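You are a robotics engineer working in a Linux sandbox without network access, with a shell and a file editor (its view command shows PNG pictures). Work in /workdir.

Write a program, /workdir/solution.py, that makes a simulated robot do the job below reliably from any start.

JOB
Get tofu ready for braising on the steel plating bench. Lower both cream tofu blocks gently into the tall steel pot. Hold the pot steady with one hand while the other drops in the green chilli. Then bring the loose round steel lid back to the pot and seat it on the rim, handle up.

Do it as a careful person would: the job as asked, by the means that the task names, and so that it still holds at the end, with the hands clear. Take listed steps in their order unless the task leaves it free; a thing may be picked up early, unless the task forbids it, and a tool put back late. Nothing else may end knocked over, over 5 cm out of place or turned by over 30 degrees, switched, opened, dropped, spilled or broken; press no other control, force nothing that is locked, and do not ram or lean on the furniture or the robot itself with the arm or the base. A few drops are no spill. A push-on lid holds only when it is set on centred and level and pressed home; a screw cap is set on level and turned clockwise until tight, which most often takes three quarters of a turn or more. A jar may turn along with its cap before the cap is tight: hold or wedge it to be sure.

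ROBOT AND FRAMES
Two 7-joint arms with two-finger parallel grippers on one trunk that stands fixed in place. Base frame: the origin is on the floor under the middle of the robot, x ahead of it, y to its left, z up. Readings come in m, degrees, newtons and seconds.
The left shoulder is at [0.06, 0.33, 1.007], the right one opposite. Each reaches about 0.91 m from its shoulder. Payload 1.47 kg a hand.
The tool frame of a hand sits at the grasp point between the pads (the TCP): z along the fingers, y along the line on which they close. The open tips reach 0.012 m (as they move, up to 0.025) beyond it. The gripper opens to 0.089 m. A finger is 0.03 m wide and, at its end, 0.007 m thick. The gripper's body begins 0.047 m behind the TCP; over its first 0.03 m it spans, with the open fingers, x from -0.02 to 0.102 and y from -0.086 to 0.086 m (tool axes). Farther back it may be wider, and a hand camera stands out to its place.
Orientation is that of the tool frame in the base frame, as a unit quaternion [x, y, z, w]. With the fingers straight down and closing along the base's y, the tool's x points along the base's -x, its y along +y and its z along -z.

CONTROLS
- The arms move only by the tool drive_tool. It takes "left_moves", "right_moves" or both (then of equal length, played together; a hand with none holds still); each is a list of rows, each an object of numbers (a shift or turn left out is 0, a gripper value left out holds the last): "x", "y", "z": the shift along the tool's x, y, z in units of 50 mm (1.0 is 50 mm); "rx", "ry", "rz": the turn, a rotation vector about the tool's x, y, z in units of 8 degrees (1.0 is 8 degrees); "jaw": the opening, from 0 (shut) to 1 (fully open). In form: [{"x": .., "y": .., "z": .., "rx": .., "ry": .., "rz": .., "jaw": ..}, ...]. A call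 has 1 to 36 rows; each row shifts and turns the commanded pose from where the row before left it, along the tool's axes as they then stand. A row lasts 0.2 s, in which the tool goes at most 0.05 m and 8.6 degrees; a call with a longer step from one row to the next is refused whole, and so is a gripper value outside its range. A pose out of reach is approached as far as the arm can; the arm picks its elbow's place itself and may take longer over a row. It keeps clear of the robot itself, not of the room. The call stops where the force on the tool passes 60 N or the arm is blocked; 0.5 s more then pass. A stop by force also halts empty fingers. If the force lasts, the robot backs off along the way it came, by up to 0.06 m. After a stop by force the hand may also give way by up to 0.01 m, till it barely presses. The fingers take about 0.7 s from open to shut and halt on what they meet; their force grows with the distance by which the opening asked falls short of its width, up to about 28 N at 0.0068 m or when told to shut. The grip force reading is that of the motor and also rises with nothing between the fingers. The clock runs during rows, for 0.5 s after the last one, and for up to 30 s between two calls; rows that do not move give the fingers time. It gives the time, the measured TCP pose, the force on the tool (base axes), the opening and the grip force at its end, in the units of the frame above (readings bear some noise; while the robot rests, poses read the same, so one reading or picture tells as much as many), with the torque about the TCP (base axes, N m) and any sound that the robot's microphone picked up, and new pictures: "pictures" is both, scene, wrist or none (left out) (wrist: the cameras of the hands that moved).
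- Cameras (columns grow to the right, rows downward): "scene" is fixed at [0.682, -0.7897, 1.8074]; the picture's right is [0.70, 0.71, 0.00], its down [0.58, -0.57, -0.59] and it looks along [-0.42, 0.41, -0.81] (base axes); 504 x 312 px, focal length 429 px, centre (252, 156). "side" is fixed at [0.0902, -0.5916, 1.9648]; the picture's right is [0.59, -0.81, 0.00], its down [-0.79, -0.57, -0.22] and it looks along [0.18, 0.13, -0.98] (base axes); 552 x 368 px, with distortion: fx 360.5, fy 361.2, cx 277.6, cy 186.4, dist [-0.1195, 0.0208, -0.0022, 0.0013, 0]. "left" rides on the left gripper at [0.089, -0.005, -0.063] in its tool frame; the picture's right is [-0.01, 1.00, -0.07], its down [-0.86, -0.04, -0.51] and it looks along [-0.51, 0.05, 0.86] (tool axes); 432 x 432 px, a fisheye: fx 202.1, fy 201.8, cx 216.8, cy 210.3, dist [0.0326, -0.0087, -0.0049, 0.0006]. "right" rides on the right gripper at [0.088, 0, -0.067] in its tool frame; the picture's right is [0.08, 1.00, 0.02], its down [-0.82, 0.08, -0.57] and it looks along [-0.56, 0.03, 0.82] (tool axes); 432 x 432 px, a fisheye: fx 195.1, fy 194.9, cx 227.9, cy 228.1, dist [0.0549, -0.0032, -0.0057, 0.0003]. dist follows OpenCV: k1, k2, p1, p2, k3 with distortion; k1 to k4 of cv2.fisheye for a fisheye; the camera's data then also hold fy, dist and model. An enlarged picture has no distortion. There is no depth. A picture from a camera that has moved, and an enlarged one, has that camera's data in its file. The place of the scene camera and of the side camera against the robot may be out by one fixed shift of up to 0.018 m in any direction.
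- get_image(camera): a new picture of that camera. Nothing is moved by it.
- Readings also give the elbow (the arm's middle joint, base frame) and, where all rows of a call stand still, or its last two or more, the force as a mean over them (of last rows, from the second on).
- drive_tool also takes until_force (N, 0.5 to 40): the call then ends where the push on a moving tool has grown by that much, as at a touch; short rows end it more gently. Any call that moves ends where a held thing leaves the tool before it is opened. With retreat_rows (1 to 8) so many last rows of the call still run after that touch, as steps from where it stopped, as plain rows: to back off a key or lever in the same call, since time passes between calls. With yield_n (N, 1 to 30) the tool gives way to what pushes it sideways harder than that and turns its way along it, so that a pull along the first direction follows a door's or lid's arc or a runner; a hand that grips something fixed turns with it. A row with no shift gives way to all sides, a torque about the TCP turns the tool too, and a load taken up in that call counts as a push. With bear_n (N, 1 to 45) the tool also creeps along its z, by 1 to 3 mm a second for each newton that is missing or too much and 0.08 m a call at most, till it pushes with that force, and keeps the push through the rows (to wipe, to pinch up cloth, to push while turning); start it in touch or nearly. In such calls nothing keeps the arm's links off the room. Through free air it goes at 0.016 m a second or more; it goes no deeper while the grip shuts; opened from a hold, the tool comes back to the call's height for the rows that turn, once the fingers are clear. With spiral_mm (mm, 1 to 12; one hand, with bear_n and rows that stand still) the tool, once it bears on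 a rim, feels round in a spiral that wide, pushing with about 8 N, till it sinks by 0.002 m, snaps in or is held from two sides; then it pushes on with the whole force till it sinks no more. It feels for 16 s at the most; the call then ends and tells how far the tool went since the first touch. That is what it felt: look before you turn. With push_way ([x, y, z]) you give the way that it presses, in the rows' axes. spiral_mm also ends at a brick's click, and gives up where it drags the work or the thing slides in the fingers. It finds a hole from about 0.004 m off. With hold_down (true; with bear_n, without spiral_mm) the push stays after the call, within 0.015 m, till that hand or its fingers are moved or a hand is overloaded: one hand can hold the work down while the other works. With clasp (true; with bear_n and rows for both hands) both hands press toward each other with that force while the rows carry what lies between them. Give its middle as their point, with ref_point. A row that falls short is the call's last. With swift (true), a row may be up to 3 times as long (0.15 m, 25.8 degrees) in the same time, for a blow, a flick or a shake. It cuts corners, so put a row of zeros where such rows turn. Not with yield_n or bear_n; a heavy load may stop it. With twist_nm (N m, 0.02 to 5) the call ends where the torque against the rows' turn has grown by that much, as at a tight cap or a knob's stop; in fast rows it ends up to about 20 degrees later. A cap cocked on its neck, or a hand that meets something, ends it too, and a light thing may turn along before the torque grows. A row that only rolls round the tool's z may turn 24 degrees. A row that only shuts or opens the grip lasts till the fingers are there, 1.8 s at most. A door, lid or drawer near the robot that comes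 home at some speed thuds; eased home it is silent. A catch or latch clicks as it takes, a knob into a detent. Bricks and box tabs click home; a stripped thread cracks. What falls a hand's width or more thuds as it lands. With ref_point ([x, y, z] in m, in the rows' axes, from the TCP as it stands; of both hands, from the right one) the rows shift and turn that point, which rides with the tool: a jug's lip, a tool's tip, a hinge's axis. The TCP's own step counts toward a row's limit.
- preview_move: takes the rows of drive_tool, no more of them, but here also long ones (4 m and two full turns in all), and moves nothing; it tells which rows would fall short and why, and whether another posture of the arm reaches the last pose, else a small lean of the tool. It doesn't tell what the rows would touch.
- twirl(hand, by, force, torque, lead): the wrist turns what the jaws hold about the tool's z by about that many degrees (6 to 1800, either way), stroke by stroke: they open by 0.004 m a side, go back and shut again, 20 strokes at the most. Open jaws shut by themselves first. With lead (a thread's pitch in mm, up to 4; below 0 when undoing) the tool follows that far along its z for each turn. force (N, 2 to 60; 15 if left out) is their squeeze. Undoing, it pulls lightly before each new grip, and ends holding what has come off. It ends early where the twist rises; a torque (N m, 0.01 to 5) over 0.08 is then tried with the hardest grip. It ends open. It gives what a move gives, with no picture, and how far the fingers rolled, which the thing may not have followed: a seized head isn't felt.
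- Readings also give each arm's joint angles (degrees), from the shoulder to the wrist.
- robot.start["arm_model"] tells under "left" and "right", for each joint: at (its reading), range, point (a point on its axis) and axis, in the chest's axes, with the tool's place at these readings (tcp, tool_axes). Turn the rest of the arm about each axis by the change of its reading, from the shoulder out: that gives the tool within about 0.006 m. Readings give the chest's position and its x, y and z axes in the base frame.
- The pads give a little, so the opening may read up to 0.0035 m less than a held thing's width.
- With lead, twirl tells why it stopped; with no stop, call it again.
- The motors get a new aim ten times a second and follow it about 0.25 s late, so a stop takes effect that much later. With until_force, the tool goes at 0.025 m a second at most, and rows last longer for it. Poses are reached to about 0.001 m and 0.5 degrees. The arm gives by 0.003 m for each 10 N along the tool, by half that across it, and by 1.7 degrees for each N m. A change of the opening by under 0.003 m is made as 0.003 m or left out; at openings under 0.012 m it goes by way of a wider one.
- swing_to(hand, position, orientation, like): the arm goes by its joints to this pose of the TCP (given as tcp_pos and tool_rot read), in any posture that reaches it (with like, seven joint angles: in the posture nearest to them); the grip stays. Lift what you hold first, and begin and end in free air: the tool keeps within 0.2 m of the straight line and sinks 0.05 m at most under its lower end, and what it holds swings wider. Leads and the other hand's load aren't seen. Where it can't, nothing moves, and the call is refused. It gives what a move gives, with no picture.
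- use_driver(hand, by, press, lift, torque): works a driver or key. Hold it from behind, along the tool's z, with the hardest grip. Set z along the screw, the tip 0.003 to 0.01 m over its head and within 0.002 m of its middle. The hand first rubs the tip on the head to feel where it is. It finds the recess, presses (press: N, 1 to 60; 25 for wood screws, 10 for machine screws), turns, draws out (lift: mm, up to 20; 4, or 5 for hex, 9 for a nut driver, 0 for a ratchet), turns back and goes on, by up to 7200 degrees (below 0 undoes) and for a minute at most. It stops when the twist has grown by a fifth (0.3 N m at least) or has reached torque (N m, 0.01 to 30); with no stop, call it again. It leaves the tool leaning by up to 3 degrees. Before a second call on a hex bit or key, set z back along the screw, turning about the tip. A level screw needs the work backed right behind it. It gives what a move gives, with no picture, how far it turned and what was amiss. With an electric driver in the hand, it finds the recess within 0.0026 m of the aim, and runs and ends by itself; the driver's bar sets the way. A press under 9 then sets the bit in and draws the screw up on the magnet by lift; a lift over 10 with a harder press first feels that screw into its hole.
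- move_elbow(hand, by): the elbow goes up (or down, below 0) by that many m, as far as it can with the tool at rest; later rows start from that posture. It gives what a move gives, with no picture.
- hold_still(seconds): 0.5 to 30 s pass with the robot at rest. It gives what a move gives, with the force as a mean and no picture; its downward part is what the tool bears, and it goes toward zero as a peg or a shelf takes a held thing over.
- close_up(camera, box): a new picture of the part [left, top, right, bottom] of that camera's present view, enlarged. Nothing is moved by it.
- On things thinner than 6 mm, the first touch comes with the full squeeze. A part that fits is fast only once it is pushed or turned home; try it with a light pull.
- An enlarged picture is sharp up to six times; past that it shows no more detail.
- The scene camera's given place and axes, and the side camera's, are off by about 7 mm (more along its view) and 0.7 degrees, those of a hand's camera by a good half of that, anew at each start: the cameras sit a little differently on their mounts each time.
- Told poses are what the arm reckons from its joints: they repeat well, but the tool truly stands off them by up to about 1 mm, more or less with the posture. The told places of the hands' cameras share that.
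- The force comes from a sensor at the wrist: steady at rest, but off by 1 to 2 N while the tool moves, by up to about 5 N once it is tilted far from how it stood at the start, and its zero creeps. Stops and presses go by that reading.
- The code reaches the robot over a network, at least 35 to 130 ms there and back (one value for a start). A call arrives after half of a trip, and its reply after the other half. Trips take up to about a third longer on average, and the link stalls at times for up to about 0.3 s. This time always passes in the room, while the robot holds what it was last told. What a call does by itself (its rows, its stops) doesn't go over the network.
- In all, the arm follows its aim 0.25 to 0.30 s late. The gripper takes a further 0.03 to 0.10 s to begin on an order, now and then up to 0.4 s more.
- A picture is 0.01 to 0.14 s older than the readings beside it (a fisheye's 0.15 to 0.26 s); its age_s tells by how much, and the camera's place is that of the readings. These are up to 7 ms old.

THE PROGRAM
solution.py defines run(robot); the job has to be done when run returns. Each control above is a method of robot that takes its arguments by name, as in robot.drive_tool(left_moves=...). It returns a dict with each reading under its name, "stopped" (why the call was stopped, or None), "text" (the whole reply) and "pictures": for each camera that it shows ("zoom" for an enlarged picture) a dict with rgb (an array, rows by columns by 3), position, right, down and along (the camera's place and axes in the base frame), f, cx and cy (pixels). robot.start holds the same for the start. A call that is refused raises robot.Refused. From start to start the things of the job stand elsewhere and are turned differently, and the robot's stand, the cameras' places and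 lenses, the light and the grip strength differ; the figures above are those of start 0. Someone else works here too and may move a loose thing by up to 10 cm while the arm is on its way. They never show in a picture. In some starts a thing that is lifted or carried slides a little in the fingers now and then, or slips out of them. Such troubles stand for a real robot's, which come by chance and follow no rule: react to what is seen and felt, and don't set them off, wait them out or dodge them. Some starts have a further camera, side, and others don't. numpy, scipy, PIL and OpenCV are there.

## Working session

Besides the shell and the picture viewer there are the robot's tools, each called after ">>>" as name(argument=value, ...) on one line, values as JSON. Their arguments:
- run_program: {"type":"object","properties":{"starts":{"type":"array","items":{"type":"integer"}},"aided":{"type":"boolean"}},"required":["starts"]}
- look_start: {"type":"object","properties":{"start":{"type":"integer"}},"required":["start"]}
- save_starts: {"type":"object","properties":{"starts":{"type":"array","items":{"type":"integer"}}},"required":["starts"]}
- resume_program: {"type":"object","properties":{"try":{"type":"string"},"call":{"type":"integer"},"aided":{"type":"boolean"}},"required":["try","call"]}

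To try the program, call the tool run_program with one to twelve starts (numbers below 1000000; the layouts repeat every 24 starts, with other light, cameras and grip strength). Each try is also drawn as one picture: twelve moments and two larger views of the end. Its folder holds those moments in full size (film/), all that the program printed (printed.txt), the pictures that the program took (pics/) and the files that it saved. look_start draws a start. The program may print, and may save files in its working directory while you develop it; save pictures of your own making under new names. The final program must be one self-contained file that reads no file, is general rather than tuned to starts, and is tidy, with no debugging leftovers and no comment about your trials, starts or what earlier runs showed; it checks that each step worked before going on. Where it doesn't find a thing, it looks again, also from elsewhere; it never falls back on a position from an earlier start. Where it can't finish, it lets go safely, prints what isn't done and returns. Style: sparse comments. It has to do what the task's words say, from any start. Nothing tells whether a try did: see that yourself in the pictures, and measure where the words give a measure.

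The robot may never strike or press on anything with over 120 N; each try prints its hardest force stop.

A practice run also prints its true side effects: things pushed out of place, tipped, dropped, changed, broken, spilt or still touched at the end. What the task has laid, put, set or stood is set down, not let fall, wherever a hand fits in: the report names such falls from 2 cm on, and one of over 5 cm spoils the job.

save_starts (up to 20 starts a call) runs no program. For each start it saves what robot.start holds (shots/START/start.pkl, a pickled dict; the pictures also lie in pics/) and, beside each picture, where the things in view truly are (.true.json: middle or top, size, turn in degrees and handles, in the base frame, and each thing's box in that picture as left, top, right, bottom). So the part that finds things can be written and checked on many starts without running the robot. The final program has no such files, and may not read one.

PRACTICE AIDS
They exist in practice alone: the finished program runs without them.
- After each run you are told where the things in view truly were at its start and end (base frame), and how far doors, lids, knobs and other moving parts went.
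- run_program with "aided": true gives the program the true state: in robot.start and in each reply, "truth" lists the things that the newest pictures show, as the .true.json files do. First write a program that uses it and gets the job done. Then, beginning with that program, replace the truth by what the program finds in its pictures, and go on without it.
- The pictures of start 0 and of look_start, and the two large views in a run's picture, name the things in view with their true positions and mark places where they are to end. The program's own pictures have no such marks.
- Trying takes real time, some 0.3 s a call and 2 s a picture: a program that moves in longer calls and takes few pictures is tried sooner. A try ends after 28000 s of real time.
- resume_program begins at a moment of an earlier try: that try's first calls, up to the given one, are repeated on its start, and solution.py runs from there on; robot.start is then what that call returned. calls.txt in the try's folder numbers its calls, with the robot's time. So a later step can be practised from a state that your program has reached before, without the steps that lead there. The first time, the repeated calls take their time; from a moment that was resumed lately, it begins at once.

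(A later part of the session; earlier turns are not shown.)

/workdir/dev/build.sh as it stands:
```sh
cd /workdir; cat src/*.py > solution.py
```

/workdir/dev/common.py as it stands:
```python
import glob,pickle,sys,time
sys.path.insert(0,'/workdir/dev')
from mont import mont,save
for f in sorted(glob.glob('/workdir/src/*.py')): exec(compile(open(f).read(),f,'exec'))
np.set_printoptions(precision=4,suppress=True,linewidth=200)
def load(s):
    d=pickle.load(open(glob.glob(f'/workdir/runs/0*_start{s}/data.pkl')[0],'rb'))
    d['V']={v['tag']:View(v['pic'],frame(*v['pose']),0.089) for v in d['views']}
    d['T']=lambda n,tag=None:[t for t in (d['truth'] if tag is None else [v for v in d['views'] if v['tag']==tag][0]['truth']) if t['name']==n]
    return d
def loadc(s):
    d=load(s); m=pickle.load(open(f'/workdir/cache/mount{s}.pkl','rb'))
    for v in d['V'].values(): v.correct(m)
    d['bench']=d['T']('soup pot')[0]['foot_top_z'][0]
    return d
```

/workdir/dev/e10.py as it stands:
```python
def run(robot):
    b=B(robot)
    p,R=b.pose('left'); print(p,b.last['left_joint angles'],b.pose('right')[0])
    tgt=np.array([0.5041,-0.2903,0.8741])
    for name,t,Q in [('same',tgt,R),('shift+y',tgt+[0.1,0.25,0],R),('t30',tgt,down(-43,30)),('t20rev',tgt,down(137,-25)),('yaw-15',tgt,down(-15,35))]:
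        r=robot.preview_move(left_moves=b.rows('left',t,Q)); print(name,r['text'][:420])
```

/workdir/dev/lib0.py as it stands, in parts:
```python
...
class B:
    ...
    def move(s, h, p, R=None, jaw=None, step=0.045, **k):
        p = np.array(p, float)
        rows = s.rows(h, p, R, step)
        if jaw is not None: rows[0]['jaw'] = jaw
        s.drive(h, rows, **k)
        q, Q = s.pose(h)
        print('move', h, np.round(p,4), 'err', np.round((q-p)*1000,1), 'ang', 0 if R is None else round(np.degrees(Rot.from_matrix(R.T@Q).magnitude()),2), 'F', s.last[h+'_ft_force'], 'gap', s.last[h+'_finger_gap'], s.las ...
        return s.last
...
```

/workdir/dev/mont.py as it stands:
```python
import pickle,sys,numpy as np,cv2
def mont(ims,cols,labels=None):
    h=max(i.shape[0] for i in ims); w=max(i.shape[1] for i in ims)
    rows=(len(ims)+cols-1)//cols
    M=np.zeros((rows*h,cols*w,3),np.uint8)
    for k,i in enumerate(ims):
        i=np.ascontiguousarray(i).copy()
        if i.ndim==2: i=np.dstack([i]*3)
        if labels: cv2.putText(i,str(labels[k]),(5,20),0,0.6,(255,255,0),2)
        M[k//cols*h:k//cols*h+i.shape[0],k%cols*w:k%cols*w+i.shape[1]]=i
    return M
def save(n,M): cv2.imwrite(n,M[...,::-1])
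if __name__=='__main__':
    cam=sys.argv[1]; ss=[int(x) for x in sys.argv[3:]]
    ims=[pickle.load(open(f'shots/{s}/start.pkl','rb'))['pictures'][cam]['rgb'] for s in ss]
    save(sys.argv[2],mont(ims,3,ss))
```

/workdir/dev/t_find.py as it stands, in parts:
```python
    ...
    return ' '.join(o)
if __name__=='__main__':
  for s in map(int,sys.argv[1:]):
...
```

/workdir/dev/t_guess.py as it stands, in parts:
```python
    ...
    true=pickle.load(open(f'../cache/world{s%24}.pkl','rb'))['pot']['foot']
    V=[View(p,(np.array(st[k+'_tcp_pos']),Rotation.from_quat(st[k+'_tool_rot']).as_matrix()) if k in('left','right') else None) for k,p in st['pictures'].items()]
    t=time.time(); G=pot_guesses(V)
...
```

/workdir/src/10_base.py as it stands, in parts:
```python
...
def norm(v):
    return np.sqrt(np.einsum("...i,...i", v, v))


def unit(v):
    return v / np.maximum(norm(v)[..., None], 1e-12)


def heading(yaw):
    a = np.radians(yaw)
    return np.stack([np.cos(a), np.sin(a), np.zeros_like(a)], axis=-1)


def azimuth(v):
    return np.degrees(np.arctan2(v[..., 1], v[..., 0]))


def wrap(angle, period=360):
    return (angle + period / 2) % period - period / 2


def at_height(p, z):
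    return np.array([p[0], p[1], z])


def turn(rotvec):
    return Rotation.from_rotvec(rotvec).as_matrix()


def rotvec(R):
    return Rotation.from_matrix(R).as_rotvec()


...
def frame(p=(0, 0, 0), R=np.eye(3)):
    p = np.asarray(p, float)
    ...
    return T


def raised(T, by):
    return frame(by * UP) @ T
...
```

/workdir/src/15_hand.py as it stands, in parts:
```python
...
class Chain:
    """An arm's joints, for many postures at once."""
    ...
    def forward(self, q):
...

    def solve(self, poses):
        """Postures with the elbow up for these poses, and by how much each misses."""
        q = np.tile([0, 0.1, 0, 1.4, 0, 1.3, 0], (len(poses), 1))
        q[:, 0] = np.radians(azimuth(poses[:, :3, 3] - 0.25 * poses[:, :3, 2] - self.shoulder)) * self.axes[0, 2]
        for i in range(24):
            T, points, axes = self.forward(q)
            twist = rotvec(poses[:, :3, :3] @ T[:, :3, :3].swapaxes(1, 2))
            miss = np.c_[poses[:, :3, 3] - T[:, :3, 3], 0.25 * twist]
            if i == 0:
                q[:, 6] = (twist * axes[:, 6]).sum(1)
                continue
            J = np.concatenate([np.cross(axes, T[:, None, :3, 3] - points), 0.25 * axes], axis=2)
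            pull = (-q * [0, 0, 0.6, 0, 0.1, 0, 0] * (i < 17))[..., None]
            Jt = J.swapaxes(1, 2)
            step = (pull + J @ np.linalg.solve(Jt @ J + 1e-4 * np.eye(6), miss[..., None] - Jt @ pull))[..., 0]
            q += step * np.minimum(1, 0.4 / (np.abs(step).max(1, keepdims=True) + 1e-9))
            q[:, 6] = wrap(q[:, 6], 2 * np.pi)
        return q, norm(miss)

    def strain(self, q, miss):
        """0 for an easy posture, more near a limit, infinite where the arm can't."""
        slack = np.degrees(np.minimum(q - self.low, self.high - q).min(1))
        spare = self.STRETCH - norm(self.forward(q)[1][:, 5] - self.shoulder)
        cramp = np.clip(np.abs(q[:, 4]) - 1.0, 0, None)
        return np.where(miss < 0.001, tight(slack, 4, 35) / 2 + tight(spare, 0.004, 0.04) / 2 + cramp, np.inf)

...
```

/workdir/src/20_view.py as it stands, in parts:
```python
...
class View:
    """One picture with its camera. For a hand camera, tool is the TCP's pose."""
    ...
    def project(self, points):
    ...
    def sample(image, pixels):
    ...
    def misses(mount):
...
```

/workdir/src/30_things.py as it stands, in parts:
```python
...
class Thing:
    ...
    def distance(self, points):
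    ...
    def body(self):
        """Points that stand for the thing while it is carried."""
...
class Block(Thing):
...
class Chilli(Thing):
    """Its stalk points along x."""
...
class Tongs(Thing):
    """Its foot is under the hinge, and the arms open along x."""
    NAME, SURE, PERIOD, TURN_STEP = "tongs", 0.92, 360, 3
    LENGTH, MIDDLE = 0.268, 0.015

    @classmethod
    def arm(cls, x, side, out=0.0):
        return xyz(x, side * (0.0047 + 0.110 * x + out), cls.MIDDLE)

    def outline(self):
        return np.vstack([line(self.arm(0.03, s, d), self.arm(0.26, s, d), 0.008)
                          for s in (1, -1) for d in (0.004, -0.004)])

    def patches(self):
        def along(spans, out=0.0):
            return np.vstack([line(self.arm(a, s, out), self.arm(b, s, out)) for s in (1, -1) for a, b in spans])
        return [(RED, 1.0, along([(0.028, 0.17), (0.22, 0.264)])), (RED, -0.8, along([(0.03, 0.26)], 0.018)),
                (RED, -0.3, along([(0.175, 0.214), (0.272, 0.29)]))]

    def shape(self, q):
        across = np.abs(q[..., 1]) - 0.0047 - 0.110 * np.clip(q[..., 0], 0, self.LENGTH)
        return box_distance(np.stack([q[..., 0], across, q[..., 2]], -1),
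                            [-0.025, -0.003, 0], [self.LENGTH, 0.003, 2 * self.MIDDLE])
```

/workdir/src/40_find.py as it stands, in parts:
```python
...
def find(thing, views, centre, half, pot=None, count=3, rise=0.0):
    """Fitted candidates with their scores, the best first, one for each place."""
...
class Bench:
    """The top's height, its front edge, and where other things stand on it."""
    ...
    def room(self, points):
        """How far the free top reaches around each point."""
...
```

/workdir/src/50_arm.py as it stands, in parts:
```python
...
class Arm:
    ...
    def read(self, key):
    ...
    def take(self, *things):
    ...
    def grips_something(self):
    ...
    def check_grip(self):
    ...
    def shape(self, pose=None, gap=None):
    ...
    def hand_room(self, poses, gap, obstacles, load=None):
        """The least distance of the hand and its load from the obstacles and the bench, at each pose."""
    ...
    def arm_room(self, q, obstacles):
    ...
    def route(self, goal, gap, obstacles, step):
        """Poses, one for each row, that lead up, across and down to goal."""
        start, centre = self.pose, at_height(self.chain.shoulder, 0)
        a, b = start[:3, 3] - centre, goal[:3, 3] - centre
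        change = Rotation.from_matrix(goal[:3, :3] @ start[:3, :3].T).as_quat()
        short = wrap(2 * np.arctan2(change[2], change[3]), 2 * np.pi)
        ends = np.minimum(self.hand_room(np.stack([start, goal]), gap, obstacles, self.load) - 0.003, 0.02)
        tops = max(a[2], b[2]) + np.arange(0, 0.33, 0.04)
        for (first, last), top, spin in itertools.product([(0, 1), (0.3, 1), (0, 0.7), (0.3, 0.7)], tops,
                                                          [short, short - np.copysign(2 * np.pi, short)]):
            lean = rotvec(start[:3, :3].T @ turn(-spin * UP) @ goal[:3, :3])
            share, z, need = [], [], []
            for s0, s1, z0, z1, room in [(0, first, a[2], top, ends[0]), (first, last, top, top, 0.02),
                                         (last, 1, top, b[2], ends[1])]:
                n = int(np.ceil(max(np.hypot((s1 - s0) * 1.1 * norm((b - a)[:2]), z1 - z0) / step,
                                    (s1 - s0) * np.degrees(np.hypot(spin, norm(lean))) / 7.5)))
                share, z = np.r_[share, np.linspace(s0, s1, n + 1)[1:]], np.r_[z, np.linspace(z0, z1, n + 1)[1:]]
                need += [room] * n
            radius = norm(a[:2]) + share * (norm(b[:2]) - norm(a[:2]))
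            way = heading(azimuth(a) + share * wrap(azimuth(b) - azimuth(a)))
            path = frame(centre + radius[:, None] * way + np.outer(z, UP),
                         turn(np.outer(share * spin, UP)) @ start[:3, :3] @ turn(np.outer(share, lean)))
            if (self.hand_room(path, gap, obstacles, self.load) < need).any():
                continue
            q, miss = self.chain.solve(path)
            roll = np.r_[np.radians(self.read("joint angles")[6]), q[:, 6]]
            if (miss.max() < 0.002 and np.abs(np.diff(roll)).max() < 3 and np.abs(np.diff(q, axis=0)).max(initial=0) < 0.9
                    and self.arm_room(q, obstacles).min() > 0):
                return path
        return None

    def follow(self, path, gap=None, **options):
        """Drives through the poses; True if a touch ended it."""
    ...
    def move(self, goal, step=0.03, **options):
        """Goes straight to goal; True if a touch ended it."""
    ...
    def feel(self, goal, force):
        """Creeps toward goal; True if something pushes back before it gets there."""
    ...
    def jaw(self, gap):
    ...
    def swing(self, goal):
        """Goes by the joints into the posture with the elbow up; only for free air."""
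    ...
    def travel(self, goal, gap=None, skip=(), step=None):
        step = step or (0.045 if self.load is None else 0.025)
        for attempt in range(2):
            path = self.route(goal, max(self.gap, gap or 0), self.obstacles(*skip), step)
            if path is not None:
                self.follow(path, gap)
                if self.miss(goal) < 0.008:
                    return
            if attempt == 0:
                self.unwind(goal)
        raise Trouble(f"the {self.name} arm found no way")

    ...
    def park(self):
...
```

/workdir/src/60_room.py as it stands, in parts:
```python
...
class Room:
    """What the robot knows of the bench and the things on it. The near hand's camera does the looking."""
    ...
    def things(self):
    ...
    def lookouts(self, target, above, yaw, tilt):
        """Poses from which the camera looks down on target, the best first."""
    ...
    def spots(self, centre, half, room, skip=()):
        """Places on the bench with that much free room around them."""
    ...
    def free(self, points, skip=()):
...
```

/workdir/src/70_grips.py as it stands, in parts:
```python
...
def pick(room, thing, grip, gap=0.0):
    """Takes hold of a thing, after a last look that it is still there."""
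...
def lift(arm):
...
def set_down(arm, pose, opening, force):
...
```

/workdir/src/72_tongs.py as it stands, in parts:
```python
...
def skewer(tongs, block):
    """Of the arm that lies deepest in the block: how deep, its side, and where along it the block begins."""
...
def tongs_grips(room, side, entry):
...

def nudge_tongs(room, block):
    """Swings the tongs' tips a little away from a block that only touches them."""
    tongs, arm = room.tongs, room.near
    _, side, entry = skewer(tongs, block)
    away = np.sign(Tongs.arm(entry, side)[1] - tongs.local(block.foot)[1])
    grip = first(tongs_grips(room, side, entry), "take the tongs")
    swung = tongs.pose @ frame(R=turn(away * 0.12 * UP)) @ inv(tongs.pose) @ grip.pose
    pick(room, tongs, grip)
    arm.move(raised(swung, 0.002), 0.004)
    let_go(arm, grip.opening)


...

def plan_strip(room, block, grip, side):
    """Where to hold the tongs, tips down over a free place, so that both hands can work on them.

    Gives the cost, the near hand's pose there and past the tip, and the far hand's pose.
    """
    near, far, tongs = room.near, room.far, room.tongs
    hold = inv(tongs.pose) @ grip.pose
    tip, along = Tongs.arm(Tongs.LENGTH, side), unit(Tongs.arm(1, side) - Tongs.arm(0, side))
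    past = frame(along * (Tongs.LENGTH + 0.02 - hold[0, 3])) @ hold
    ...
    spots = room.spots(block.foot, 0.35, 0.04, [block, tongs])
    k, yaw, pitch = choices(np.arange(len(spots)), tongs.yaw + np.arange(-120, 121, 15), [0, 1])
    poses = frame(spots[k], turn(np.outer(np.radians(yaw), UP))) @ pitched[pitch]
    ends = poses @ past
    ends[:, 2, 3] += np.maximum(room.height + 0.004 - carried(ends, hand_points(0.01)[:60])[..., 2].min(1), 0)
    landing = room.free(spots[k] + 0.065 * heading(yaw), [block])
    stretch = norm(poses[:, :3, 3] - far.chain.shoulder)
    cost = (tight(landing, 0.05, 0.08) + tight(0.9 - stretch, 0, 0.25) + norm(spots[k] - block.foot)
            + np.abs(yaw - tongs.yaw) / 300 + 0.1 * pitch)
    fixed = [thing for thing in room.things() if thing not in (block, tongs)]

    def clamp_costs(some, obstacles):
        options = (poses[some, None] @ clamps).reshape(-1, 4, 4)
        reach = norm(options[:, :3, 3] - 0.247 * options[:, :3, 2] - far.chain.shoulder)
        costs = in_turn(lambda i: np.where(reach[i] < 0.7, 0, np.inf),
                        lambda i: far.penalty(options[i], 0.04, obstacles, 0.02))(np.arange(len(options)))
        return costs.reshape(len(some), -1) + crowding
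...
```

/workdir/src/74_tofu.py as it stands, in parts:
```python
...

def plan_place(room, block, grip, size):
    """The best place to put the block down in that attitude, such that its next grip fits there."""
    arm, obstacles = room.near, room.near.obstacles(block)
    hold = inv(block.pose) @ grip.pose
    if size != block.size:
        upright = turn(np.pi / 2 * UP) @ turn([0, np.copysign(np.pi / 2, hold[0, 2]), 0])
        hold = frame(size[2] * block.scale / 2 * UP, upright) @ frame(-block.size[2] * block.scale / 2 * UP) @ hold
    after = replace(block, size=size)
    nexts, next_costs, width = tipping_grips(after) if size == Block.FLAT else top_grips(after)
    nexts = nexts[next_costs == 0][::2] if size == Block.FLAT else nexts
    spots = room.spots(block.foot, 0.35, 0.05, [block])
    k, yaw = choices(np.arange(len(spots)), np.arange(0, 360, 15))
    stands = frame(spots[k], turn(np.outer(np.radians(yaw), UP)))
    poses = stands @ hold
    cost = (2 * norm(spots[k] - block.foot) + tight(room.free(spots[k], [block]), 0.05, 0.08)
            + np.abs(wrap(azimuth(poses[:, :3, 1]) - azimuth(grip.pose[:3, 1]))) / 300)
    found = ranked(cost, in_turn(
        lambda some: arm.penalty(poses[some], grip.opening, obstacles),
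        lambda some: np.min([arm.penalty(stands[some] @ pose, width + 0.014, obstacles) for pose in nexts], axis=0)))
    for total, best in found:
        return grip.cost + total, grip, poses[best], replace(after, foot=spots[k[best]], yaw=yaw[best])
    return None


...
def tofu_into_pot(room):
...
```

```bash
cd /workdir
cd dev && (export OMP_NUM_THREADS=1 OPENBLAS_NUM_THREADS=1; python3 t_free.py ../v/a.png $(seq 120 131) > /tmp/a.txt 2>/dev/null & python3 t_free.py ../v/b.png $(seq 132 143) > /tmp/b.txt 2>/tmp/err; wait); tail -3 /tmp/err; cat > mock.py <<'E'
import os; os.environ['OMP_NUM_THREADS']=os.environ['OPENBLAS_NUM_THREADS']='1'
import common
from common import *
import traceback
class Mock:
    class Refused(Exception): pass
    def __init__(s,start):
        s.start=start; s.st=dict(start); s.ch={h:Chain(start,h) for h in('left','right')}; s.rows=0
    def pose(s,h): return frame(s.st[h+'_tcp_pos'],Rotation.from_quat(s.st[h+'_tool_rot']).as_matrix())
    def set(s,h,T):
        q,m=s.ch[h].solve(T[None])
        if m[0]>0.003: say('!UNREACH %s %.3f'%(h,m[0]))
        s.st[h+'_tcp_pos']=T[:3,3]; s.st[h+'_tool_rot']=Rotation.from_matrix(T[:3,:3]).as_quat(); s.st[h+'_joint angles']=np.degrees(q[0])
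    def drive_tool(s,left_moves=None,right_moves=None,**k):
        h='left' if left_moves else 'right'; T=s.pose(h)
        for r in left_moves or right_moves:
            g=lambda *a:np.array([r.get(x,0.) for x in a]); s.rows+=1
            assert norm(g('x','y','z'))<=1 and norm(g('rx','ry','rz'))*8<=8.6
            T=T@frame(g('x','y','z')*.05,turn(np.radians(8*g('rx','ry','rz'))))
            if 'jaw' in r: s.st[h+'_finger_gap']=max(r['jaw']*.089,0.008); s.st[h+'_finger_force']=4
        s.set(h,T); return dict(s.st,stopped=None)
    def swing_to(s,hand,position,orientation,like):
        say('sw'); s.set(hand,frame(position,Rotation.from_quat(orientation).as_matrix())); return s.st
    def hold_still(s,seconds): return s.st
OUT=[]
def say(x): OUT.append(x)
def world(n):
    w=pickle.load(open(f'/workdir/cache/world{n%24}.pkl','rb')); room=Room(Mock(w['start']))
    room.pot,room.lid,room.chilli,room.tongs=Pot(**w['pot']),Lid(**w['lid']),Chilli(**w['chilli']),Tongs(**w['tongs'])
    room.blocks=[Block(**b) for b in w['blocks']]; room.bench=Bench.__new__(Bench); vars(room.bench).update(w['bench']); room.height=room.bench.height
    for t in room.things()[1:]: t.foot=at_height(t.foot,room.height)
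    room.near,room.far=sorted((room.near,room.far),key=lambda a:norm(a.chain.shoulder-room.pot.foot))
    if n>=24:
        rng=np.random.default_rng(n); t=[room.pot,room.chilli,room.lid,min(room.blocks,key=lambda b:norm(b.foot-room.pot.foot))][(n//24-1)%4]; f=t.foot
        for _ in range(100):
            t.foot=f+rng.uniform(.05,.1)*heading(rng.uniform(0,360))
            if room.free(t.body()*[1,1,0]+room.height*UP,[t]).min()>0.008 or (t is room.pot and room.free(t.foot[None],[t])[0]>0.09): break
        else: t.foot=f
        say('%s%s'%(t.NAME,(t.foot-f)[:2].round(2)))
    room.far.park(); room.near.swing(next(room.lookouts(room.pot.foot,0.46,0,15))); del OUT[-2:]
    return room
Room.snap=lambda s,*a:[None,None]
Room.spot=lambda s,*a,**k:True
Room.glance=lambda s,*a:None
common.fit=lambda t,*a,**k:(t,9)
def trace(name,show=lambda a,r:''):
    if not hasattr(common,name): return
    f=getattr(common,name)
    def g(*a,**k):
        t=time.time(); r=f(*a,**k); say(name.replace('plan_','')[:5]+show(a,r)+('[%ds]'%(time.time()-t) if time.time()-t>6 else '')); return r
    setattr(common,name,g)
trace('plan_strip',lambda a,r:'(none)' if r is None else '(%.1f %s y%d t%d)'%(r[0],r[1][:2,3].round(2),azimuth(r[1][:3,0]),np.degrees(np.arcsin(r[1][2,0]))))
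trace('plan_place',lambda a,r:('F' if a[3]==Block.FLAT else 'E')+('-' if r is None else '%.1f'%r[0]))
trace('nudge_tongs'); trace('lower'); trace('plan_hold',lambda a,r:'-' if r is None else '%.1f'%r[0]); trace('slide_pot')
_p=common.pick
def p(room,thing,grip,*a,**k): say('<%s %.1f>'%(thing.NAME[:3],grip.cost)); return _p(room,thing,grip,*a,**k)
common.pick=p
if __name__=='__main__':
    for n in map(int,sys.argv[2:]):
        OUT.clear(); room=world(n); t=time.time()
        try:
            if 't' in sys.argv[1]: common.tofu_into_pot(room)
            room.blocks=[]
            if 'c' in sys.argv[1]: common.chilli_into_pot(room)
            room.chilli=None
            if 'l' in sys.argv[1]: common.lid_onto_pot(room)
        except Trouble as e: say('FAIL %s @%s'%(e,[f.name+':%d'%f.lineno for f in traceback.extract_tb(e.__traceback__) if len(f.name)>1][2:]))
        print(n,' '.join(OUT),'| %ds %drows'%(time.time()-t,room.robot.rows),flush=True)
E
python3 mock.py t 0 1
```

```text
trouble: there is no room to take the tofu
0 FAIL there is no room to take the tofu @['lower:97', 'first:35'] | 0s 14rows
trouble: there is no room to take the tofu
1 FAIL there is no room to take the tofu @['lower:97', 'first:35'] | 0s 11rows
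```

```bash
cd /workdir/dev && python3 - <<'E'
import pickle
for n in (0,1,2): print(pickle.load(open(f'/workdir/cache/world{n}.pkl','rb'))['blocks'])
E
```

```text
[{'foot': array([ 0.524283  , -0.36561577,  0.81893449]), 'yaw': np.float64(131.6420620306599), 'scale': np.float64(1.0), 'size': (0.068, 0.048, 0.03)}, {'foot': array([ 0.62206942, -0.27720009,  0.81893449]), 'yaw': np.float64(133.92156076923146), 'scale': np.float64(1.0), 'size': (0.068, 0.048, 0.03)}, {'foot': array([ 0.80035697, -0.79668549,  0.81893449]), 'yaw': np.float64(142.92510438342737), 'scale': np.float64(1.0), 'size': (0.048, 0.03, 0.068)}, {'foot': array([ 0.37551229, -0.57020343,  0.81893449]), 'yaw': np.float64(36.946210248745466), 'scale': np.float64(1.0), 'size': (0.048, 0.03, 0.068)}]
[{'foot': array([ 0.53224198, -0.34464605,  0.81015714]), 'yaw': np.float64(134.86789841963665), 'scale': np.float64(1.0), 'size': (0.068, 0.048, 0.03)}, {'foot': array([ 0.62774462, -0.25105782,  0.81015714]), 'yaw': np.float64(137.78186365179394), 'scale': np.float64(1.0), 'size': (0.068, 0.048, 0.03)}, {'foot': array([ 0.56997987, -0.73864904,  0.81015714]), 'yaw': np.float64(56.86289272466794), 'scale': np.float64(1.0), 'size': (0.048, 0.03, 0.068)}]
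[{'foot': array([ 0.53959596, -0.30906841,  0.82705805]), 'yaw': np.float64(134.84814500323134), 'scale': np.float64(1.0), 'size': (0.068, 0.048, 0.03)}, {'foot': array([ 0.63164404, -0.21876135,  0.82705805]), 'yaw': np.float64(137.44798325097418), 'scale': np.float64(1.0), 'size': (0.068, 0.048, 0.03)}, {'foot': array([ 0.75827028, -0.58948553,  0.82705805]), 'yaw': np.float64(132.59676667721527), 'scale': np.float64(1.0), 'size': (0.048, 0.03, 0.068)}]
```

```bash
cd /workdir/dev && sed -i "s/for b in w\['blocks'\]\]/for b in w['blocks'][:2]]/" mock.py && cat > m.sh <<'E'
cd /workdir/dev; k=$1; shift; A=(); B=(); i=0; for n in "$@"; do if (( i++ % 2 )); then B+=($n); else A+=($n); fi; done
python3 mock.py $k ${A[@]} > /tmp/a.txt 2>&1 & python3 mock.py $k ${B[@]} > /tmp/b.txt 2>&1; wait; cat /tmp/a.txt /tmp/b.txt | grep -v "^trouble" | sort -s -n -k1,1
E
bash m.sh t $(seq 0 23)
```

```text
0 placeE4.3 placeE- placeE4.7 placeE- placeF1.9 <tof 0.2> placeE- placeE2.0 placeE1.0 <tof 0.3> <tof 0.0> lower strip(3.3 [ 0.41 -0.16] y122 t51) <ton 1.0> sw FAIL the left arm found no way @['strip:101', 'travel:178'] | 7s 392rows
1 placeE2.1 placeE1.1 <tof 0.9> <tof 0.0> lower strip(1.6 [ 0.36 -0.17] y120 t35) <ton 0.7> placeE- placeE- placeE0.6 <tof 0.4> <tof 0.0> lower | 2s 622rows
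2 placeE- placeE1.3 placeE0.7 <tof 0.2> <tof 0.0> lower placeE- placeE1.2 <tof 0.3> <tof 0.0> lower | 2s 395rows
3 placeE- placeE- placeE3.4 placeE2.5 placeF0.4 <tof 0.2> placeE0.7 <tof 0.0> <tof 0.0> lower strip(1.7 [ 0.44 -0.09] y123 t51) <ton 0.6> placeE- placeE1.1 <tof 0.3> <tof 0.0> lower | 3s 666rows
4 placeE3.1 placeF0.6 <tof 0.3> placeE0.5 <tof 0.0> <tof 0.0> lower strip(1.1 [ 0.45 -0.13] y122 t31) <ton 0.0> placeE1.0 <tof 0.7> <tof 0.2> lower | 2s 676rows
5 placeE- placeE1.2 <tof 0.4> <tof 0.0> lower strip(0.9 [ 0.5  -0.12] y122 t41) <ton 0.4> placeE- placeE1.1 <tof 0.1> <tof 0.0> lower | 2s 630rows
6 placeE3.2 placeE2.2 placeF0.5 <tof 0.3> placeE0.2 <tof 0.0> <tof 0.0> lower placeE- placeE1.1 <tof 0.3> <tof 0.0> lower | 2s 454rows
7 placeF0.7 <tof 0.2> placeE- placeE0.8 <tof 0.0> <tof 0.0> lower placeE- placeE1.1 <tof 0.2> <tof 0.0> lower | 2s 474rows
8 placeE- placeE1.7 placeE1.1 <tof 0.4> <tof 0.0> lower strip(0.6 [ 0.62 -0.15] y100 t31) <ton 0.1> placeE1.3 <tof 0.4> <tof 0.2> lower | 2s 658rows
9 placeE- placeE2.0 placeE1.7 placeE1.1 <tof 0.6> <tof 0.0> lower <ton 0.4> nudge placeE- placeE1.4 <tof 0.7> <tof 0.0> lower | 2s 438rows
10 placeE2.6 placeE1.7 <tof 1.4> <tof 0.0> lower <ton 0.6> nudge placeE- placeE1.1 <tof 0.2> <tof 0.0> lower | 2s 425rows
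11 placeE3.7 placeE3.9 placeE4.0 placeE- placeF1.6 <tof 1.0> placeE- placeE0.8 <tof 0.1> <tof 0.1> lower placeE2.8 placeE1.8 placeE3.3 placeE2.4 <tof 0.8> <tof 0.0> lower | 6s 523rows
12 placeF1.0 <tof 0.8> placeE1.0 placeE- placeE0.4 <tof 0.0> <tof 0.0> lower strip(2.2 [ 0.53 -0.09] y93 t25) <ton 0.7> sw FAIL the left arm found no way @['strip:101', 'travel:178'] | 3s 318rows
13 placeE- placeE1.1 <tof 0.4> <tof 0.0> lower strip(0.9 [ 0.43 -0.09] y120 t51) <ton 0.6> placeE- placeE- placeE0.8 <tof 0.2> <tof 0.0> lower | 2s 625rows
14 placeE- placeE3.3 placeE2.9 placeF0.3 <tof 0.0> placeE0.9 <tof 0.0> <tof 0.0> lower strip(0.5 [ 0.58 -0.24] y84 t41) <ton 0.3> placeF0.6 <tof 0.2> placeE0.2 <tof 0.0> <tof 0.0> lower | 4s 795rows
15 placeE- placeE1.1 <tof 0.4> <tof 0.0> lower placeE- placeE1.2 <tof 0.2> <tof 0.0> lower | 2s 394rows
16 placeF1.6 <tof 1.4> placeE1.7 placeE- placeE1.1 placeE1.1 <tof 0.1> sw FAIL the right arm found no way @['rearrange:74', 'set_down:68', 'travel:178'] | 3s 109rows
17 placeE- placeE1.1 <tof 0.3> <tof 0.0> lower strip(0.5 [ 0.47 -0.12] y84 t25) <ton 0.1> sw sw placeE- placeE- placeE0.9 <tof 0.2> <tof 0.0> lower | 4s 613rows
18 placeE- placeE1.1 <tof 0.4> <tof 0.0> lower <ton 0.2> nudge placeE- placeE1.1 <tof 0.2> <tof 0.0> lower | 2s 465rows
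19 placeE1.9 placeE1.4 <tof 0.7> <tof 0.0> lower strip(0.6 [ 0.51 -0.18] y78 t41) <ton 0.3> sw FAIL the left arm found no way @['strip:101', 'travel:178'] | 3s 266rows
20 placeE- placeE- placeF1.5 <tof 0.4> placeE0.7 <tof 0.1> <tof 0.0> lower placeE- placeE1.5 placeE1.3 <tof 0.4> sw <tof 0.0> lower | 2s 504rows
21 placeE- placeE1.0 <tof 0.2> <tof 0.0> lower placeE- placeE1.0 <tof 0.1> <tof 0.0> lower | 1s 392rows
22 placeF1.0 <tof 0.7> placeE1.4 placeE- placeE0.8 <tof 0.0> <tof 0.0> lower strip(1.1 [0.52 0.01] y121 t41) <ton 1.1> placeE- placeE1.3 placeE0.8 <tof 0.3> <tof 0.0> lower | 2s 694rows
23 placeE1.0 <tof 0.8> <tof 0.0> lower <ton 0.4> nudge placeE- placeE1.0 <tof 0.1> <tof 0.0> lower | 1s 431rows
```

```bash
cd /workdir/dev && cat > t_tongs3.py <<'E'
from common import *
ims=[];L=[]
for s in range(120,144):
    d=loadc(s); w=pickle.load(open(f'../cache/world{s-120}.pkl','rb')); pot=Pot(**w['pot']); tongs=Tongs(**w['tongs']); B=[Block(**b) for b in w['blocks'][:2]]
    b=min(B,key=lambda b:tongs.distance(b.middle))
    tag=min([k for k in d['V'] if 'zoom' in k],key=lambda k:norm((d['V'][k].position-b.foot)[:2])); v=d['V'][tag]
    tongs.foot[2]=b.foot[2]=d['bench']
    tongs,sc=find(tongs,[d['V'][tag[:-5]],v],tongs.foot,0.06,pot,1)[0]; b,sb=fit(b,[v],pot)
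    g=np.arange(-0.09,0.09,0.0008); A,Bq=np.meshgrid(g,-g)
    P=b.foot+0.015*UP+A[...,None]*heading(tongs.yaw)+Bq[...,None]*heading(tongs.yaw+90)
    im=v.sample(v.rgb,v.project(P)).copy()
    im[np.abs(b.distance(P))<0.0004]=(0,0,255); im[np.abs(tongs.distance(P))<0.0004]=(0,255,0)
    dep,side,e=skewer(tongs,b)
    ims.append(im);L.append('%d d%.0f e%.0f %.1f %.1f'%(s-120,dep*1000,e*1000,sc,sb))
save('../v/a.png',mont(ims,6,L))
E
python3 t_tongs3.py
```

```text
(no output)
```

View /workdir/v/a.png

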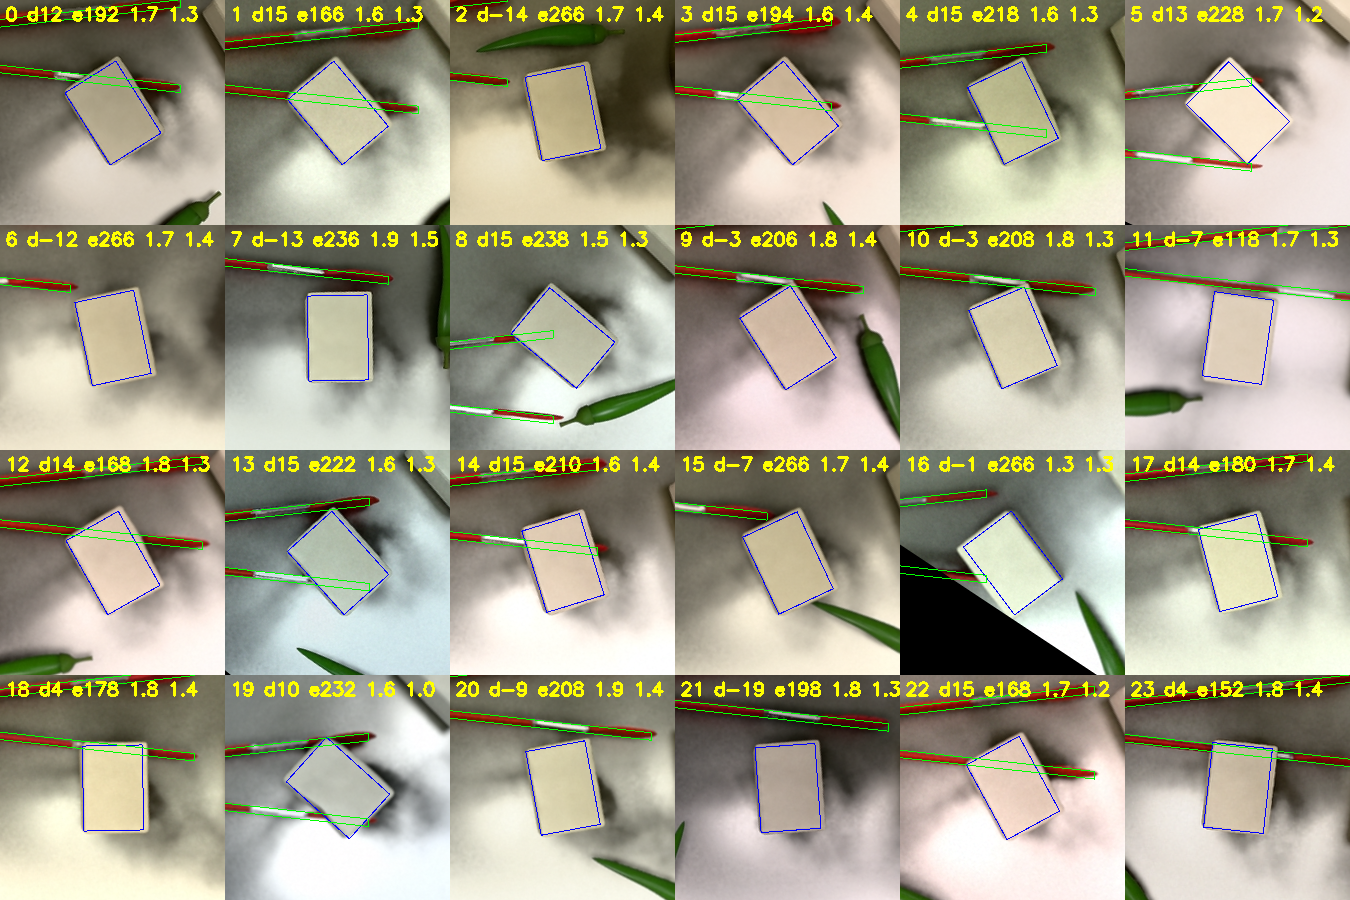

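```bash
cd /workdir && sed -i 's/LENGTH, MIDDLE = 0.268/LENGTH, MIDDLE = 0.272/' src/30_things.py && cd dev && cat >> mock.py <<'E'
E
python3 - <<'E'
p='/workdir/dev/mock.py'; s=open(p).read()
s=s.replace("if __name__=='__main__':","""_r=Arm.route
def r(s,goal,gap,obs,step):
    path=_r(s,goal,gap,obs,step)
    if path is None:
        P=np.stack([s.pose,goal]); q,m=s.chain.solve(P)
        say('\\n  NOROUTE %s->%s q%s miss%s hand%s arm%s\\n'%(P[0,:3,3].round(2),P[1,:3,3].round(2),np.degrees(q).astype(int).tolist(),m.round(3),s.hand_room(P,gap,obs,s.load).round(3),s.arm_room(q,obs).round(3)))
    return path
Arm.route=r
if __name__=='__main__':""")
open(p,'w').write(s)
E
python3 mock.py t 0 12 16 17 19 20 | grep NOROUTE
```

```text
  NOROUTE [ 0.64 -0.1   0.88]->[ 0.75 -0.17  0.9 ] q[[41, 33, -5, 96, -63, 61, 121], [25, 49, -4, 61, -34, 68, -84]] miss[0. 0.] hand[0.049 0.025] arm[0.138 0.088]
  NOROUTE [ 0.63 -0.2   1.17]->[ 0.75 -0.17  0.9 ] q[[28, 20, -2, 65, -34, 91, -95], [25, 49, -4, 61, -34, 68, -84]] miss[0. 0.] hand[0.13  0.025] arm[0.211 0.088]
  NOROUTE [0.33 0.33 1.25]->[0.54 0.04 0.93] q[[0, -28, 0, 95, 0, 112, 10], [4, 54, 5, 66, 55, 111, 151]] miss[0. 0.] hand[0.116 0.018] arm[0.204 0.027]
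  NOROUTE [0.54 0.05 0.93]->[0.33 0.33 1.25] q[[3, 56, 5, 63, 55, 112, 152], [0, -28, 0, 95, 0, 112, 10]] miss[0. 0.] hand[0.029 0.116] arm[0.025 0.204]
  NOROUTE [0.33 0.33 1.25]->[ 0.5  -0.02  0.94] q[[0, -28, 0, 95, 0, 112, 9], [33, 23, -4, 144, -18, -64, 79]] miss[0. 0.] hand[0.116 0.05 ] arm[0.216 0.07 ]
  NOROUTE [ 0.5  -0.02  1.17]->[ 0.5  -0.02  0.94] q[[88, -21, -45, 139, 7, -18, 51], [33, 23, -4, 144, -18, -64, 79]] miss[0. 0.] hand[0.271 0.05 ] arm[0.217 0.07 ]
```

```bash
cd /workdir && python3 - <<'E'
p='src/15_hand.py'; s=open(p).read()
a=s.index('    def solve('); b=s.index('    def strain(')
s=s[:a]+'''    def improve(self, q, poses, pull=0.0):
        """One step toward the poses; pull draws the elbow up. Also gives the miss before the step."""
        T, points, axes = self.forward(q)
        miss = np.c_[poses[:, :3, 3] - T[:, :3, 3], 0.25 * rotvec(poses[:, :3, :3] @ T[:, :3, :3].swapaxes(1, 2))]
        Jt = np.concatenate([np.cross(axes, T[:, None, :3, 3] - points), 0.25 * axes], axis=2)
        J, drift = Jt.swapaxes(1, 2), (-pull * q * [0, 0, 0.6, 0, 0.1, 0, 0])[..., None]
        step = (drift + Jt @ np.linalg.solve(J @ Jt + 1e-4 * np.eye(6), miss[..., None] - J @ drift))[..., 0]
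        return q + step * np.minimum(1, 0.4 / (np.abs(step).max(1, keepdims=True) + 1e-9)), norm(miss)

    def solve(self, poses):
        """Postures with the elbow up for these poses, and by how much each misses."""
        q = np.tile([0, 0.1, 0, 1.4, 0, 1.3, 0], (len(poses), 1))
        q[:, 0] = np.radians(azimuth(poses[:, :3, 3] - 0.25 * poses[:, :3, 2] - self.shoulder)) * self.axes[0, 2]
        T, _, axes = self.forward(q)
        q[:, 6] = (rotvec(poses[:, :3, :3] @ T[:, :3, :3].swapaxes(1, 2)) * axes[:, 6]).sum(1)
        for i in range(23):
            q, miss = self.improve(q, poses, i < 16)
            q[:, 6] = wrap(q[:, 6], 2 * np.pi)
        return q, miss

    def track(self, q, path):
        """The postures along a path that begins at q, or None if the arm can't follow it."""
        postures = [q[None]]
        for pose in path[:, None]:
            q = postures[-1]
            for _ in range(6):
                q, miss = self.improve(q, pose)
                if miss < 0.001:
                    break
            if miss > 0.001 or (q < self.low + 0.03).any() or (q > self.high - 0.03).any():
                return None
            postures.append(q)
        return np.vstack(postures[1:])

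'''+s[b:]
open(p,'w').write(s)
p='src/50_arm.py'; s=open(p).read()
a=s.index('            q, miss = self.chain.solve(path)'); b=s.index('                return path')
s=s[:a]+'''            q = self.chain.track(np.radians(self.read("joint angles")), path)
            if q is not None and self.arm_room(q, obstacles).min() > 0:
'''+s[b:]
s=s.replace('''        for (first, last), top, spin in itertools.product([(0, 1), (0.3, 1), (0, 0.7), (0.3, 0.7)], tops,
                                                          [short, short - np.copysign(2 * np.pi, short)]):''','''        shapes = [(0, 1, 0.02), (0.2, 1, 0.02), (0, 0.8, 0.02), (0.3, 0.7, 0.015), (0, 1, 0.008), (0.4, 0.6, 0.008)]
        for (first, last, margin), top, spin in itertools.product(shapes, tops, [short, short - np.copysign(2 * np.pi, short)]):''')
s=s.replace("ends = np.minimum(self.hand_room(np.stack([start, goal]), gap, obstacles, self.load) - 0.003, 0.02)","ends = self.hand_room(np.stack([start, goal]), gap, obstacles, self.load) - 0.003")
s=s.replace("(first, last, top, top, 0.02)","(first, last, top, top, margin)").replace("need += [room] * n","need += [min(room, margin)] * n")
s=s.replace('''        step = step or (0.045 if self.load is None else 0.025)
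''','''        step = step or (0.045 if self.load is None else 0.025)
        if self.miss(goal) < 0.002:
            self.follow([goal], gap)
            return
''')
open(p,'w').write(s)
p='src/72_tongs.py'; s=open(p).read()
s=s.replace('''            + np.abs(yaw - tongs.yaw) / 300 + 0.1 * pitch)''','''            + np.abs(yaw - tongs.yaw) / 300 + 0.1 * pitch + 0.7 * (room.bench.room(spots[k] - 0.17 * heading(yaw)) == 0))''')
open(p,'w').write(s)
E
cat > dev/hooks.py <<'E'

# ---- dev hooks
import pickle, sys, time, traceback
LOG = open("log.txt", "w", buffering=1)
REC = dict(follows=[], snaps=[])
def log(*a): print(*a, file=LOG)
np.set_printoptions(precision=4, suppress=True, linewidth=200)
def _wrap(owner, name, before=None, after=None):
    f = owner[name] if isinstance(owner, dict) else getattr(owner, name)
    def g(*a, **k):
        x = before(*a, **k) if before else None
        r = f(*a, **k)
        if after: after(r, x, *a, **k)
        return r
    if isinstance(owner, dict): owner[name] = g
    else: setattr(owner, name, g)
def _where(): return '/'.join(f.name for f in traceback.extract_stack()[:-2] if len(f.name) > 1 and f.name[0] not in '_<' and f.name != 'follow').split('run/')[-1].split('/', 1)[-1]
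N = [0]
def _call(r, x, room, control, **k):
    N[0] += 1; REC['room'] = room
    h = k.get('hand') or ('left' if 'left_moves' in k else 'right' if 'right_moves' in k else None)
    if 'truth' in r and control == 'get_image':
        log('   truth', [(t['name'].split()[-1], t['centre'], t.get('top_z') or t.get('yaw')) for t in r['truth'] if t['name'] in ('tofu block', 'soup pot', 'tongs', 'chilli', 'pot lid')])
    if h:
        log('%d %.0fs %s %s%s F%s g%.1f/%.1f q%s %s' % (N[0], r['clock'], _where(), h[0], [round(v, 4) for v in r[h + '_tcp_pos']], r[h + '_ft_force'], 1000 * r[h + '_finger_gap'], r[h + '_finger_force'],
            [int(v) for v in r[h + '_joint angles']], (r['stopped'] or '').split('): ')[-1].split(';')[0].replace('the force on the tool changed by as much as was asked', 'TOUCH')))
_wrap(Room, 'call', None, _call)
_wrap(Arm, 'follow', lambda s, *a, **k: s.read('joint angles'), lambda r, q, s, path, *a, **k: r or REC['follows'].append((s.name, q, np.array(path), s.read('joint angles'))))
def _snap(r, x, room, *a):
    log('   snap', len(REC['snaps']), _where())
    REC['snaps'].append(dict(where=_where(), tool=room.near.pose, gap=room.near.gap, load=room.near.load, mount=room.mount, height=room.height, truth=room.latest.get('truth'),
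        things=[(type(t).__name__, dict(vars(t))) for t in room.things() + list(room.near.held) if isinstance(t, Thing)],
        pics=[dict(rgb=v.rgb, model=v.model, dist=v.dist, f=v.f[0], fy=v.f[1], cx=v.c[0] + .5, cy=v.c[1] + .5, position=v.told[0], right=v.told[1][:, 0], down=v.told[1][:, 1], along=v.told[1][:, 2]) for v in r]))
_wrap(Room, 'snap', None, _snap)
def _s(t, s): return '%s y%.0f%s =%.2f' % (t.foot, t.yaw, ' h%.0f' % (1000 * t.size[2]) if isinstance(t, Block) else '', s)
_wrap(globals(), 'find', None, lambda r, x, t, *a, **k: 'rise' in k or log('   find', t.NAME, ' | '.join(_s(*p) for p in r[:3])))
_wrap(globals(), 'fit', None, lambda r, x, t, *a, **k: _where().split('/')[-1] in ('find', 'pot_guesses', 'glance') or log('   fit', t.NAME, _s(*r), 'd', (1000 * (r[0].foot - t.foot)).round(1), 's%.3f' % r[0].scale))
_wrap(globals(), 'calibrate', None, lambda r, *a: log('   mount', (r * [1000, 1000, 1000, 57, 57, 57]).round(2)))
_wrap(globals(), 'skewer', None, lambda r, *a: log('   skewer', np.array(r)))
_wrap(Arm, 'route', None, lambda r, *a: r is None and log('   NOROUTE'))
_run = run
def run(robot):
    try:
        _run(robot)
    except BaseException:
        log(traceback.format_exc()[-900:]); print(traceback.format_exc().splitlines()[-1])
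    finally:
        room = REC.pop('room', None); REC['start'] = {k: v for k, v in robot.start.items() if k != 'pictures'}
        if room and room.bench: REC['bench'] = {k: v.astype('f4') if isinstance(v, np.ndarray) else v for k, v in vars(room.bench).items()}
        pickle.dump(REC, open('rec.pkl', 'wb')); log('cpu', time.process_time())
E
cat > dev/build.sh <<'E'
cd /workdir; cat src/*.py > solution.py
for f in "$@"; do cat dev/$f.py >> solution.py; done
python3 -m py_compile solution.py
E
cat > dev/x_strip.py <<'E'

def strip(room, block, home):
    near, far, tongs = room.near, room.far, room.tongs
    _, side, entry = skewer(tongs, block)
    plans = ((grip, plan_strip(room, block, grip, side)) for grip in itertools.islice(tongs_grips(room, side, entry), 3))
    grip, (_, hold, end, clamp) = first(((grip, plan) for grip, plan in plans if plan), "free the block from the tongs")
    back = home @ inv(tongs.pose) @ grip.pose
    P = []
    def shot(target, half=0.09):
        v = View(room.robot.start['pictures']['scene']); c = v.project(target); r = v.f[0] * half / norm(target - v.position)
        c = np.clip(c, r, np.array(v.rgb.shape[1::-1]) - r)
        im = room.robot.close_up(camera='scene', box=[int(c[0] - r), int(c[1] - r), int(c[0] + r), int(c[1] + r)])['pictures']['zoom']['rgb']
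        P.append(cv2.resize(im, (230, 230))); cv2.imwrite('strip.png', np.hstack((P + [P[0] * 0] * 7)[:7])[..., ::-1])
    pick(room, tongs, grip)
    near.take(tongs, block)
    lift(near)
    near.travel(raised(hold, 0.035), step=0.015)
    near.move(hold, 0.006)
    near.check_grip()
    far.travel(clamp @ frame(-0.06 * UP), 0.045)
    far.feel(clamp, 5)
    far.jaw(0.0)
    shot(hold[:3, 3], 0.2)
    if far.grips_something():
        near.jaw(0.009)
        n = int(norm(end[:3, 3] - hold[:3, 3]) / 0.01); F = []
        for i in range(1, n + 1):
            t = near.move(hold + (end - hold) * i / n, 0.003, until_force=40)
            F.append('%.0f' % (near.read('ft_force') @ unit(hold[:3, 3] - end[:3, 3])))
            if i in (n - 5, n - 2, n) or t: shot(end[:3, 3])
            if t: break
        print('F', ' '.join(F))
        block.foot = at_height(end[:3, 3] - 0.04 * end[:3, 0], room.height)
        near.jaw(0.03)
        near.move(raised(near.pose, 0.05), 0.01)
        shot(end[:3, 3])
        near.move(raised(hold, 0.04))
        near.feel(hold, 4)
        near.jaw(0.0)
        shot(hold[:3, 3], 0.2)
    far.jaw(0.045)
    far.move(clamp @ frame(-0.07 * UP))
    far.park()
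    del near.held[block]
    set_down(near, back, grip.opening, 3)
    shot(back[:3, 3], 0.2)
E
bash dev/m.sh t 0 1 3 4 5 8 12 13 14 16 17 19 20 22 | sed 's/place[EF][-0-9.]* //g'
```

```text
0 <tof 0.2> <tof 0.3> <tof 0.0> lower strip(4.4 [ 0.4  -0.15] y123 t45) <ton 1.0> <tof 0.9> <tof 0.0> lower | 6s 765rows
  NOROUTE [0.33 0.33 1.25]->[0.54 0.04 0.93] q[[0, -28, 0, 95, 0, 112, 10], [4, 54, 5, 66, 55, 111, 151]] miss[0. 0.] hand[0.116 0.018] arm[0.204 0.027]
 sw 
  NOROUTE [0.54 0.05 0.93]->[0.33 0.33 1.25] q[[3, 56, 5, 63, 55, 112, 152], [0, -28, 0, 95, 0, 112, 10]] miss[0. 0.] hand[0.029 0.116] arm[0.025 0.204]
 sw <tof 0.2> <tof 0.0> lower | 5s 613rows
  NOROUTE [ 0.64 -0.1   0.88]->[ 0.75 -0.17  0.9 ] q[[41, 33, -5, 96, -63, 61, 121], [25, 49, -4, 61, -34, 68, -84]] miss[0. 0.] hand[0.049 0.025] arm[0.138 0.088]
 sw 
  NOROUTE [ 0.63 -0.2   1.17]->[ 0.75 -0.17  0.9 ] q[[28, 20, -2, 65, -34, 91, -95], [25, 49, -4, 61, -34, 68, -84]] miss[0. 0.] hand[0.13  0.025] arm[0.211 0.088]
 FAIL the right arm found no way @['rearrange:74', 'set_down:68', 'travel:179'] | 5s 110rows
  NOROUTE [ 0.49 -0.01  0.94]->[0.33 0.33 1.25] q[[35, 22, -6, 146, -18, -65, 80], [0, -28, 0, 95, 0, 112, 9]] miss[0. 0.] hand[0.064 0.116] arm[0.073 0.216]
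 sw <tof 0.3> <tof 0.0> lower | 4s 631rows
1 <tof 1.1> <tof 0.0> lower strip(1.9 [ 0.49 -0.23] y105 t35) <ton 0.7> <tof 0.5> <tof 0.0> lower | 2s 633rows
3 <tof 0.2> <tof 0.0> <tof 0.0> lower strip(2.4 [ 0.44 -0.09] y123 t51) <ton 0.6> <tof 0.3> <tof 0.0> lower | 3s 667rows
4 <tof 0.3> <tof 0.0> <tof 0.0> lower strip(1.8 [ 0.45 -0.13] y122 t31) <ton 0.0> <tof 0.7> <tof 0.2> lower | 2s 677rows
5 <tof 0.4> <tof 0.0> lower strip(1.7 [ 0.5  -0.11] y122 t41) <ton 0.4> <tof 0.1> <tof 0.0> lower | 3s 633rows
8 <tof 0.4> <tof 0.0> lower strip(0.6 [ 0.62 -0.15] y100 t31) <ton 0.1> <tof 0.4> <tof 0.2> lower | 2s 658rows
12 <ton 0.1> nudge <tof 1.1> <tof 0.0> <tof 0.0> lower <ton 0.5> nudge <tof 0.2> <tof 0.0> lower | 2s 534rows
13 <tof 0.4> <tof 0.0> lower strip(1.6 [ 0.43 -0.09] y120 t51) <ton 0.6> <tof 0.2> <tof 0.0> lower | 3s 625rows
14 <tof 0.0> <tof 0.0> <tof 0.0> lower strip(0.5 [ 0.58 -0.24] y84 t41) <ton 0.3> <tof 0.2> <tof 0.0> <tof 0.0> lower | 5s 789rows
16 <tof 1.4> <tof 0.1> 
17 <tof 0.3> <tof 0.0> lower strip(1.2 [ 0.47 -0.11] y84 t25) <ton 0.1> 
19 <tof 0.7> <tof 0.0> lower strip(1.3 [ 0.51 -0.18] y78 t41) <ton 0.3> 
20 <tof 0.4> <tof 0.1> <tof 0.0> lower <tof 0.4> sw <tof 0.0> lower | 2s 501rows
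22 <tof 0.8> <tof 0.0> <tof 0.0> lower strip(1.8 [0.52 0.01] y121 t41) <ton 1.1> <tof 0.3> <tof 0.0> lower | 3s 698rows
```

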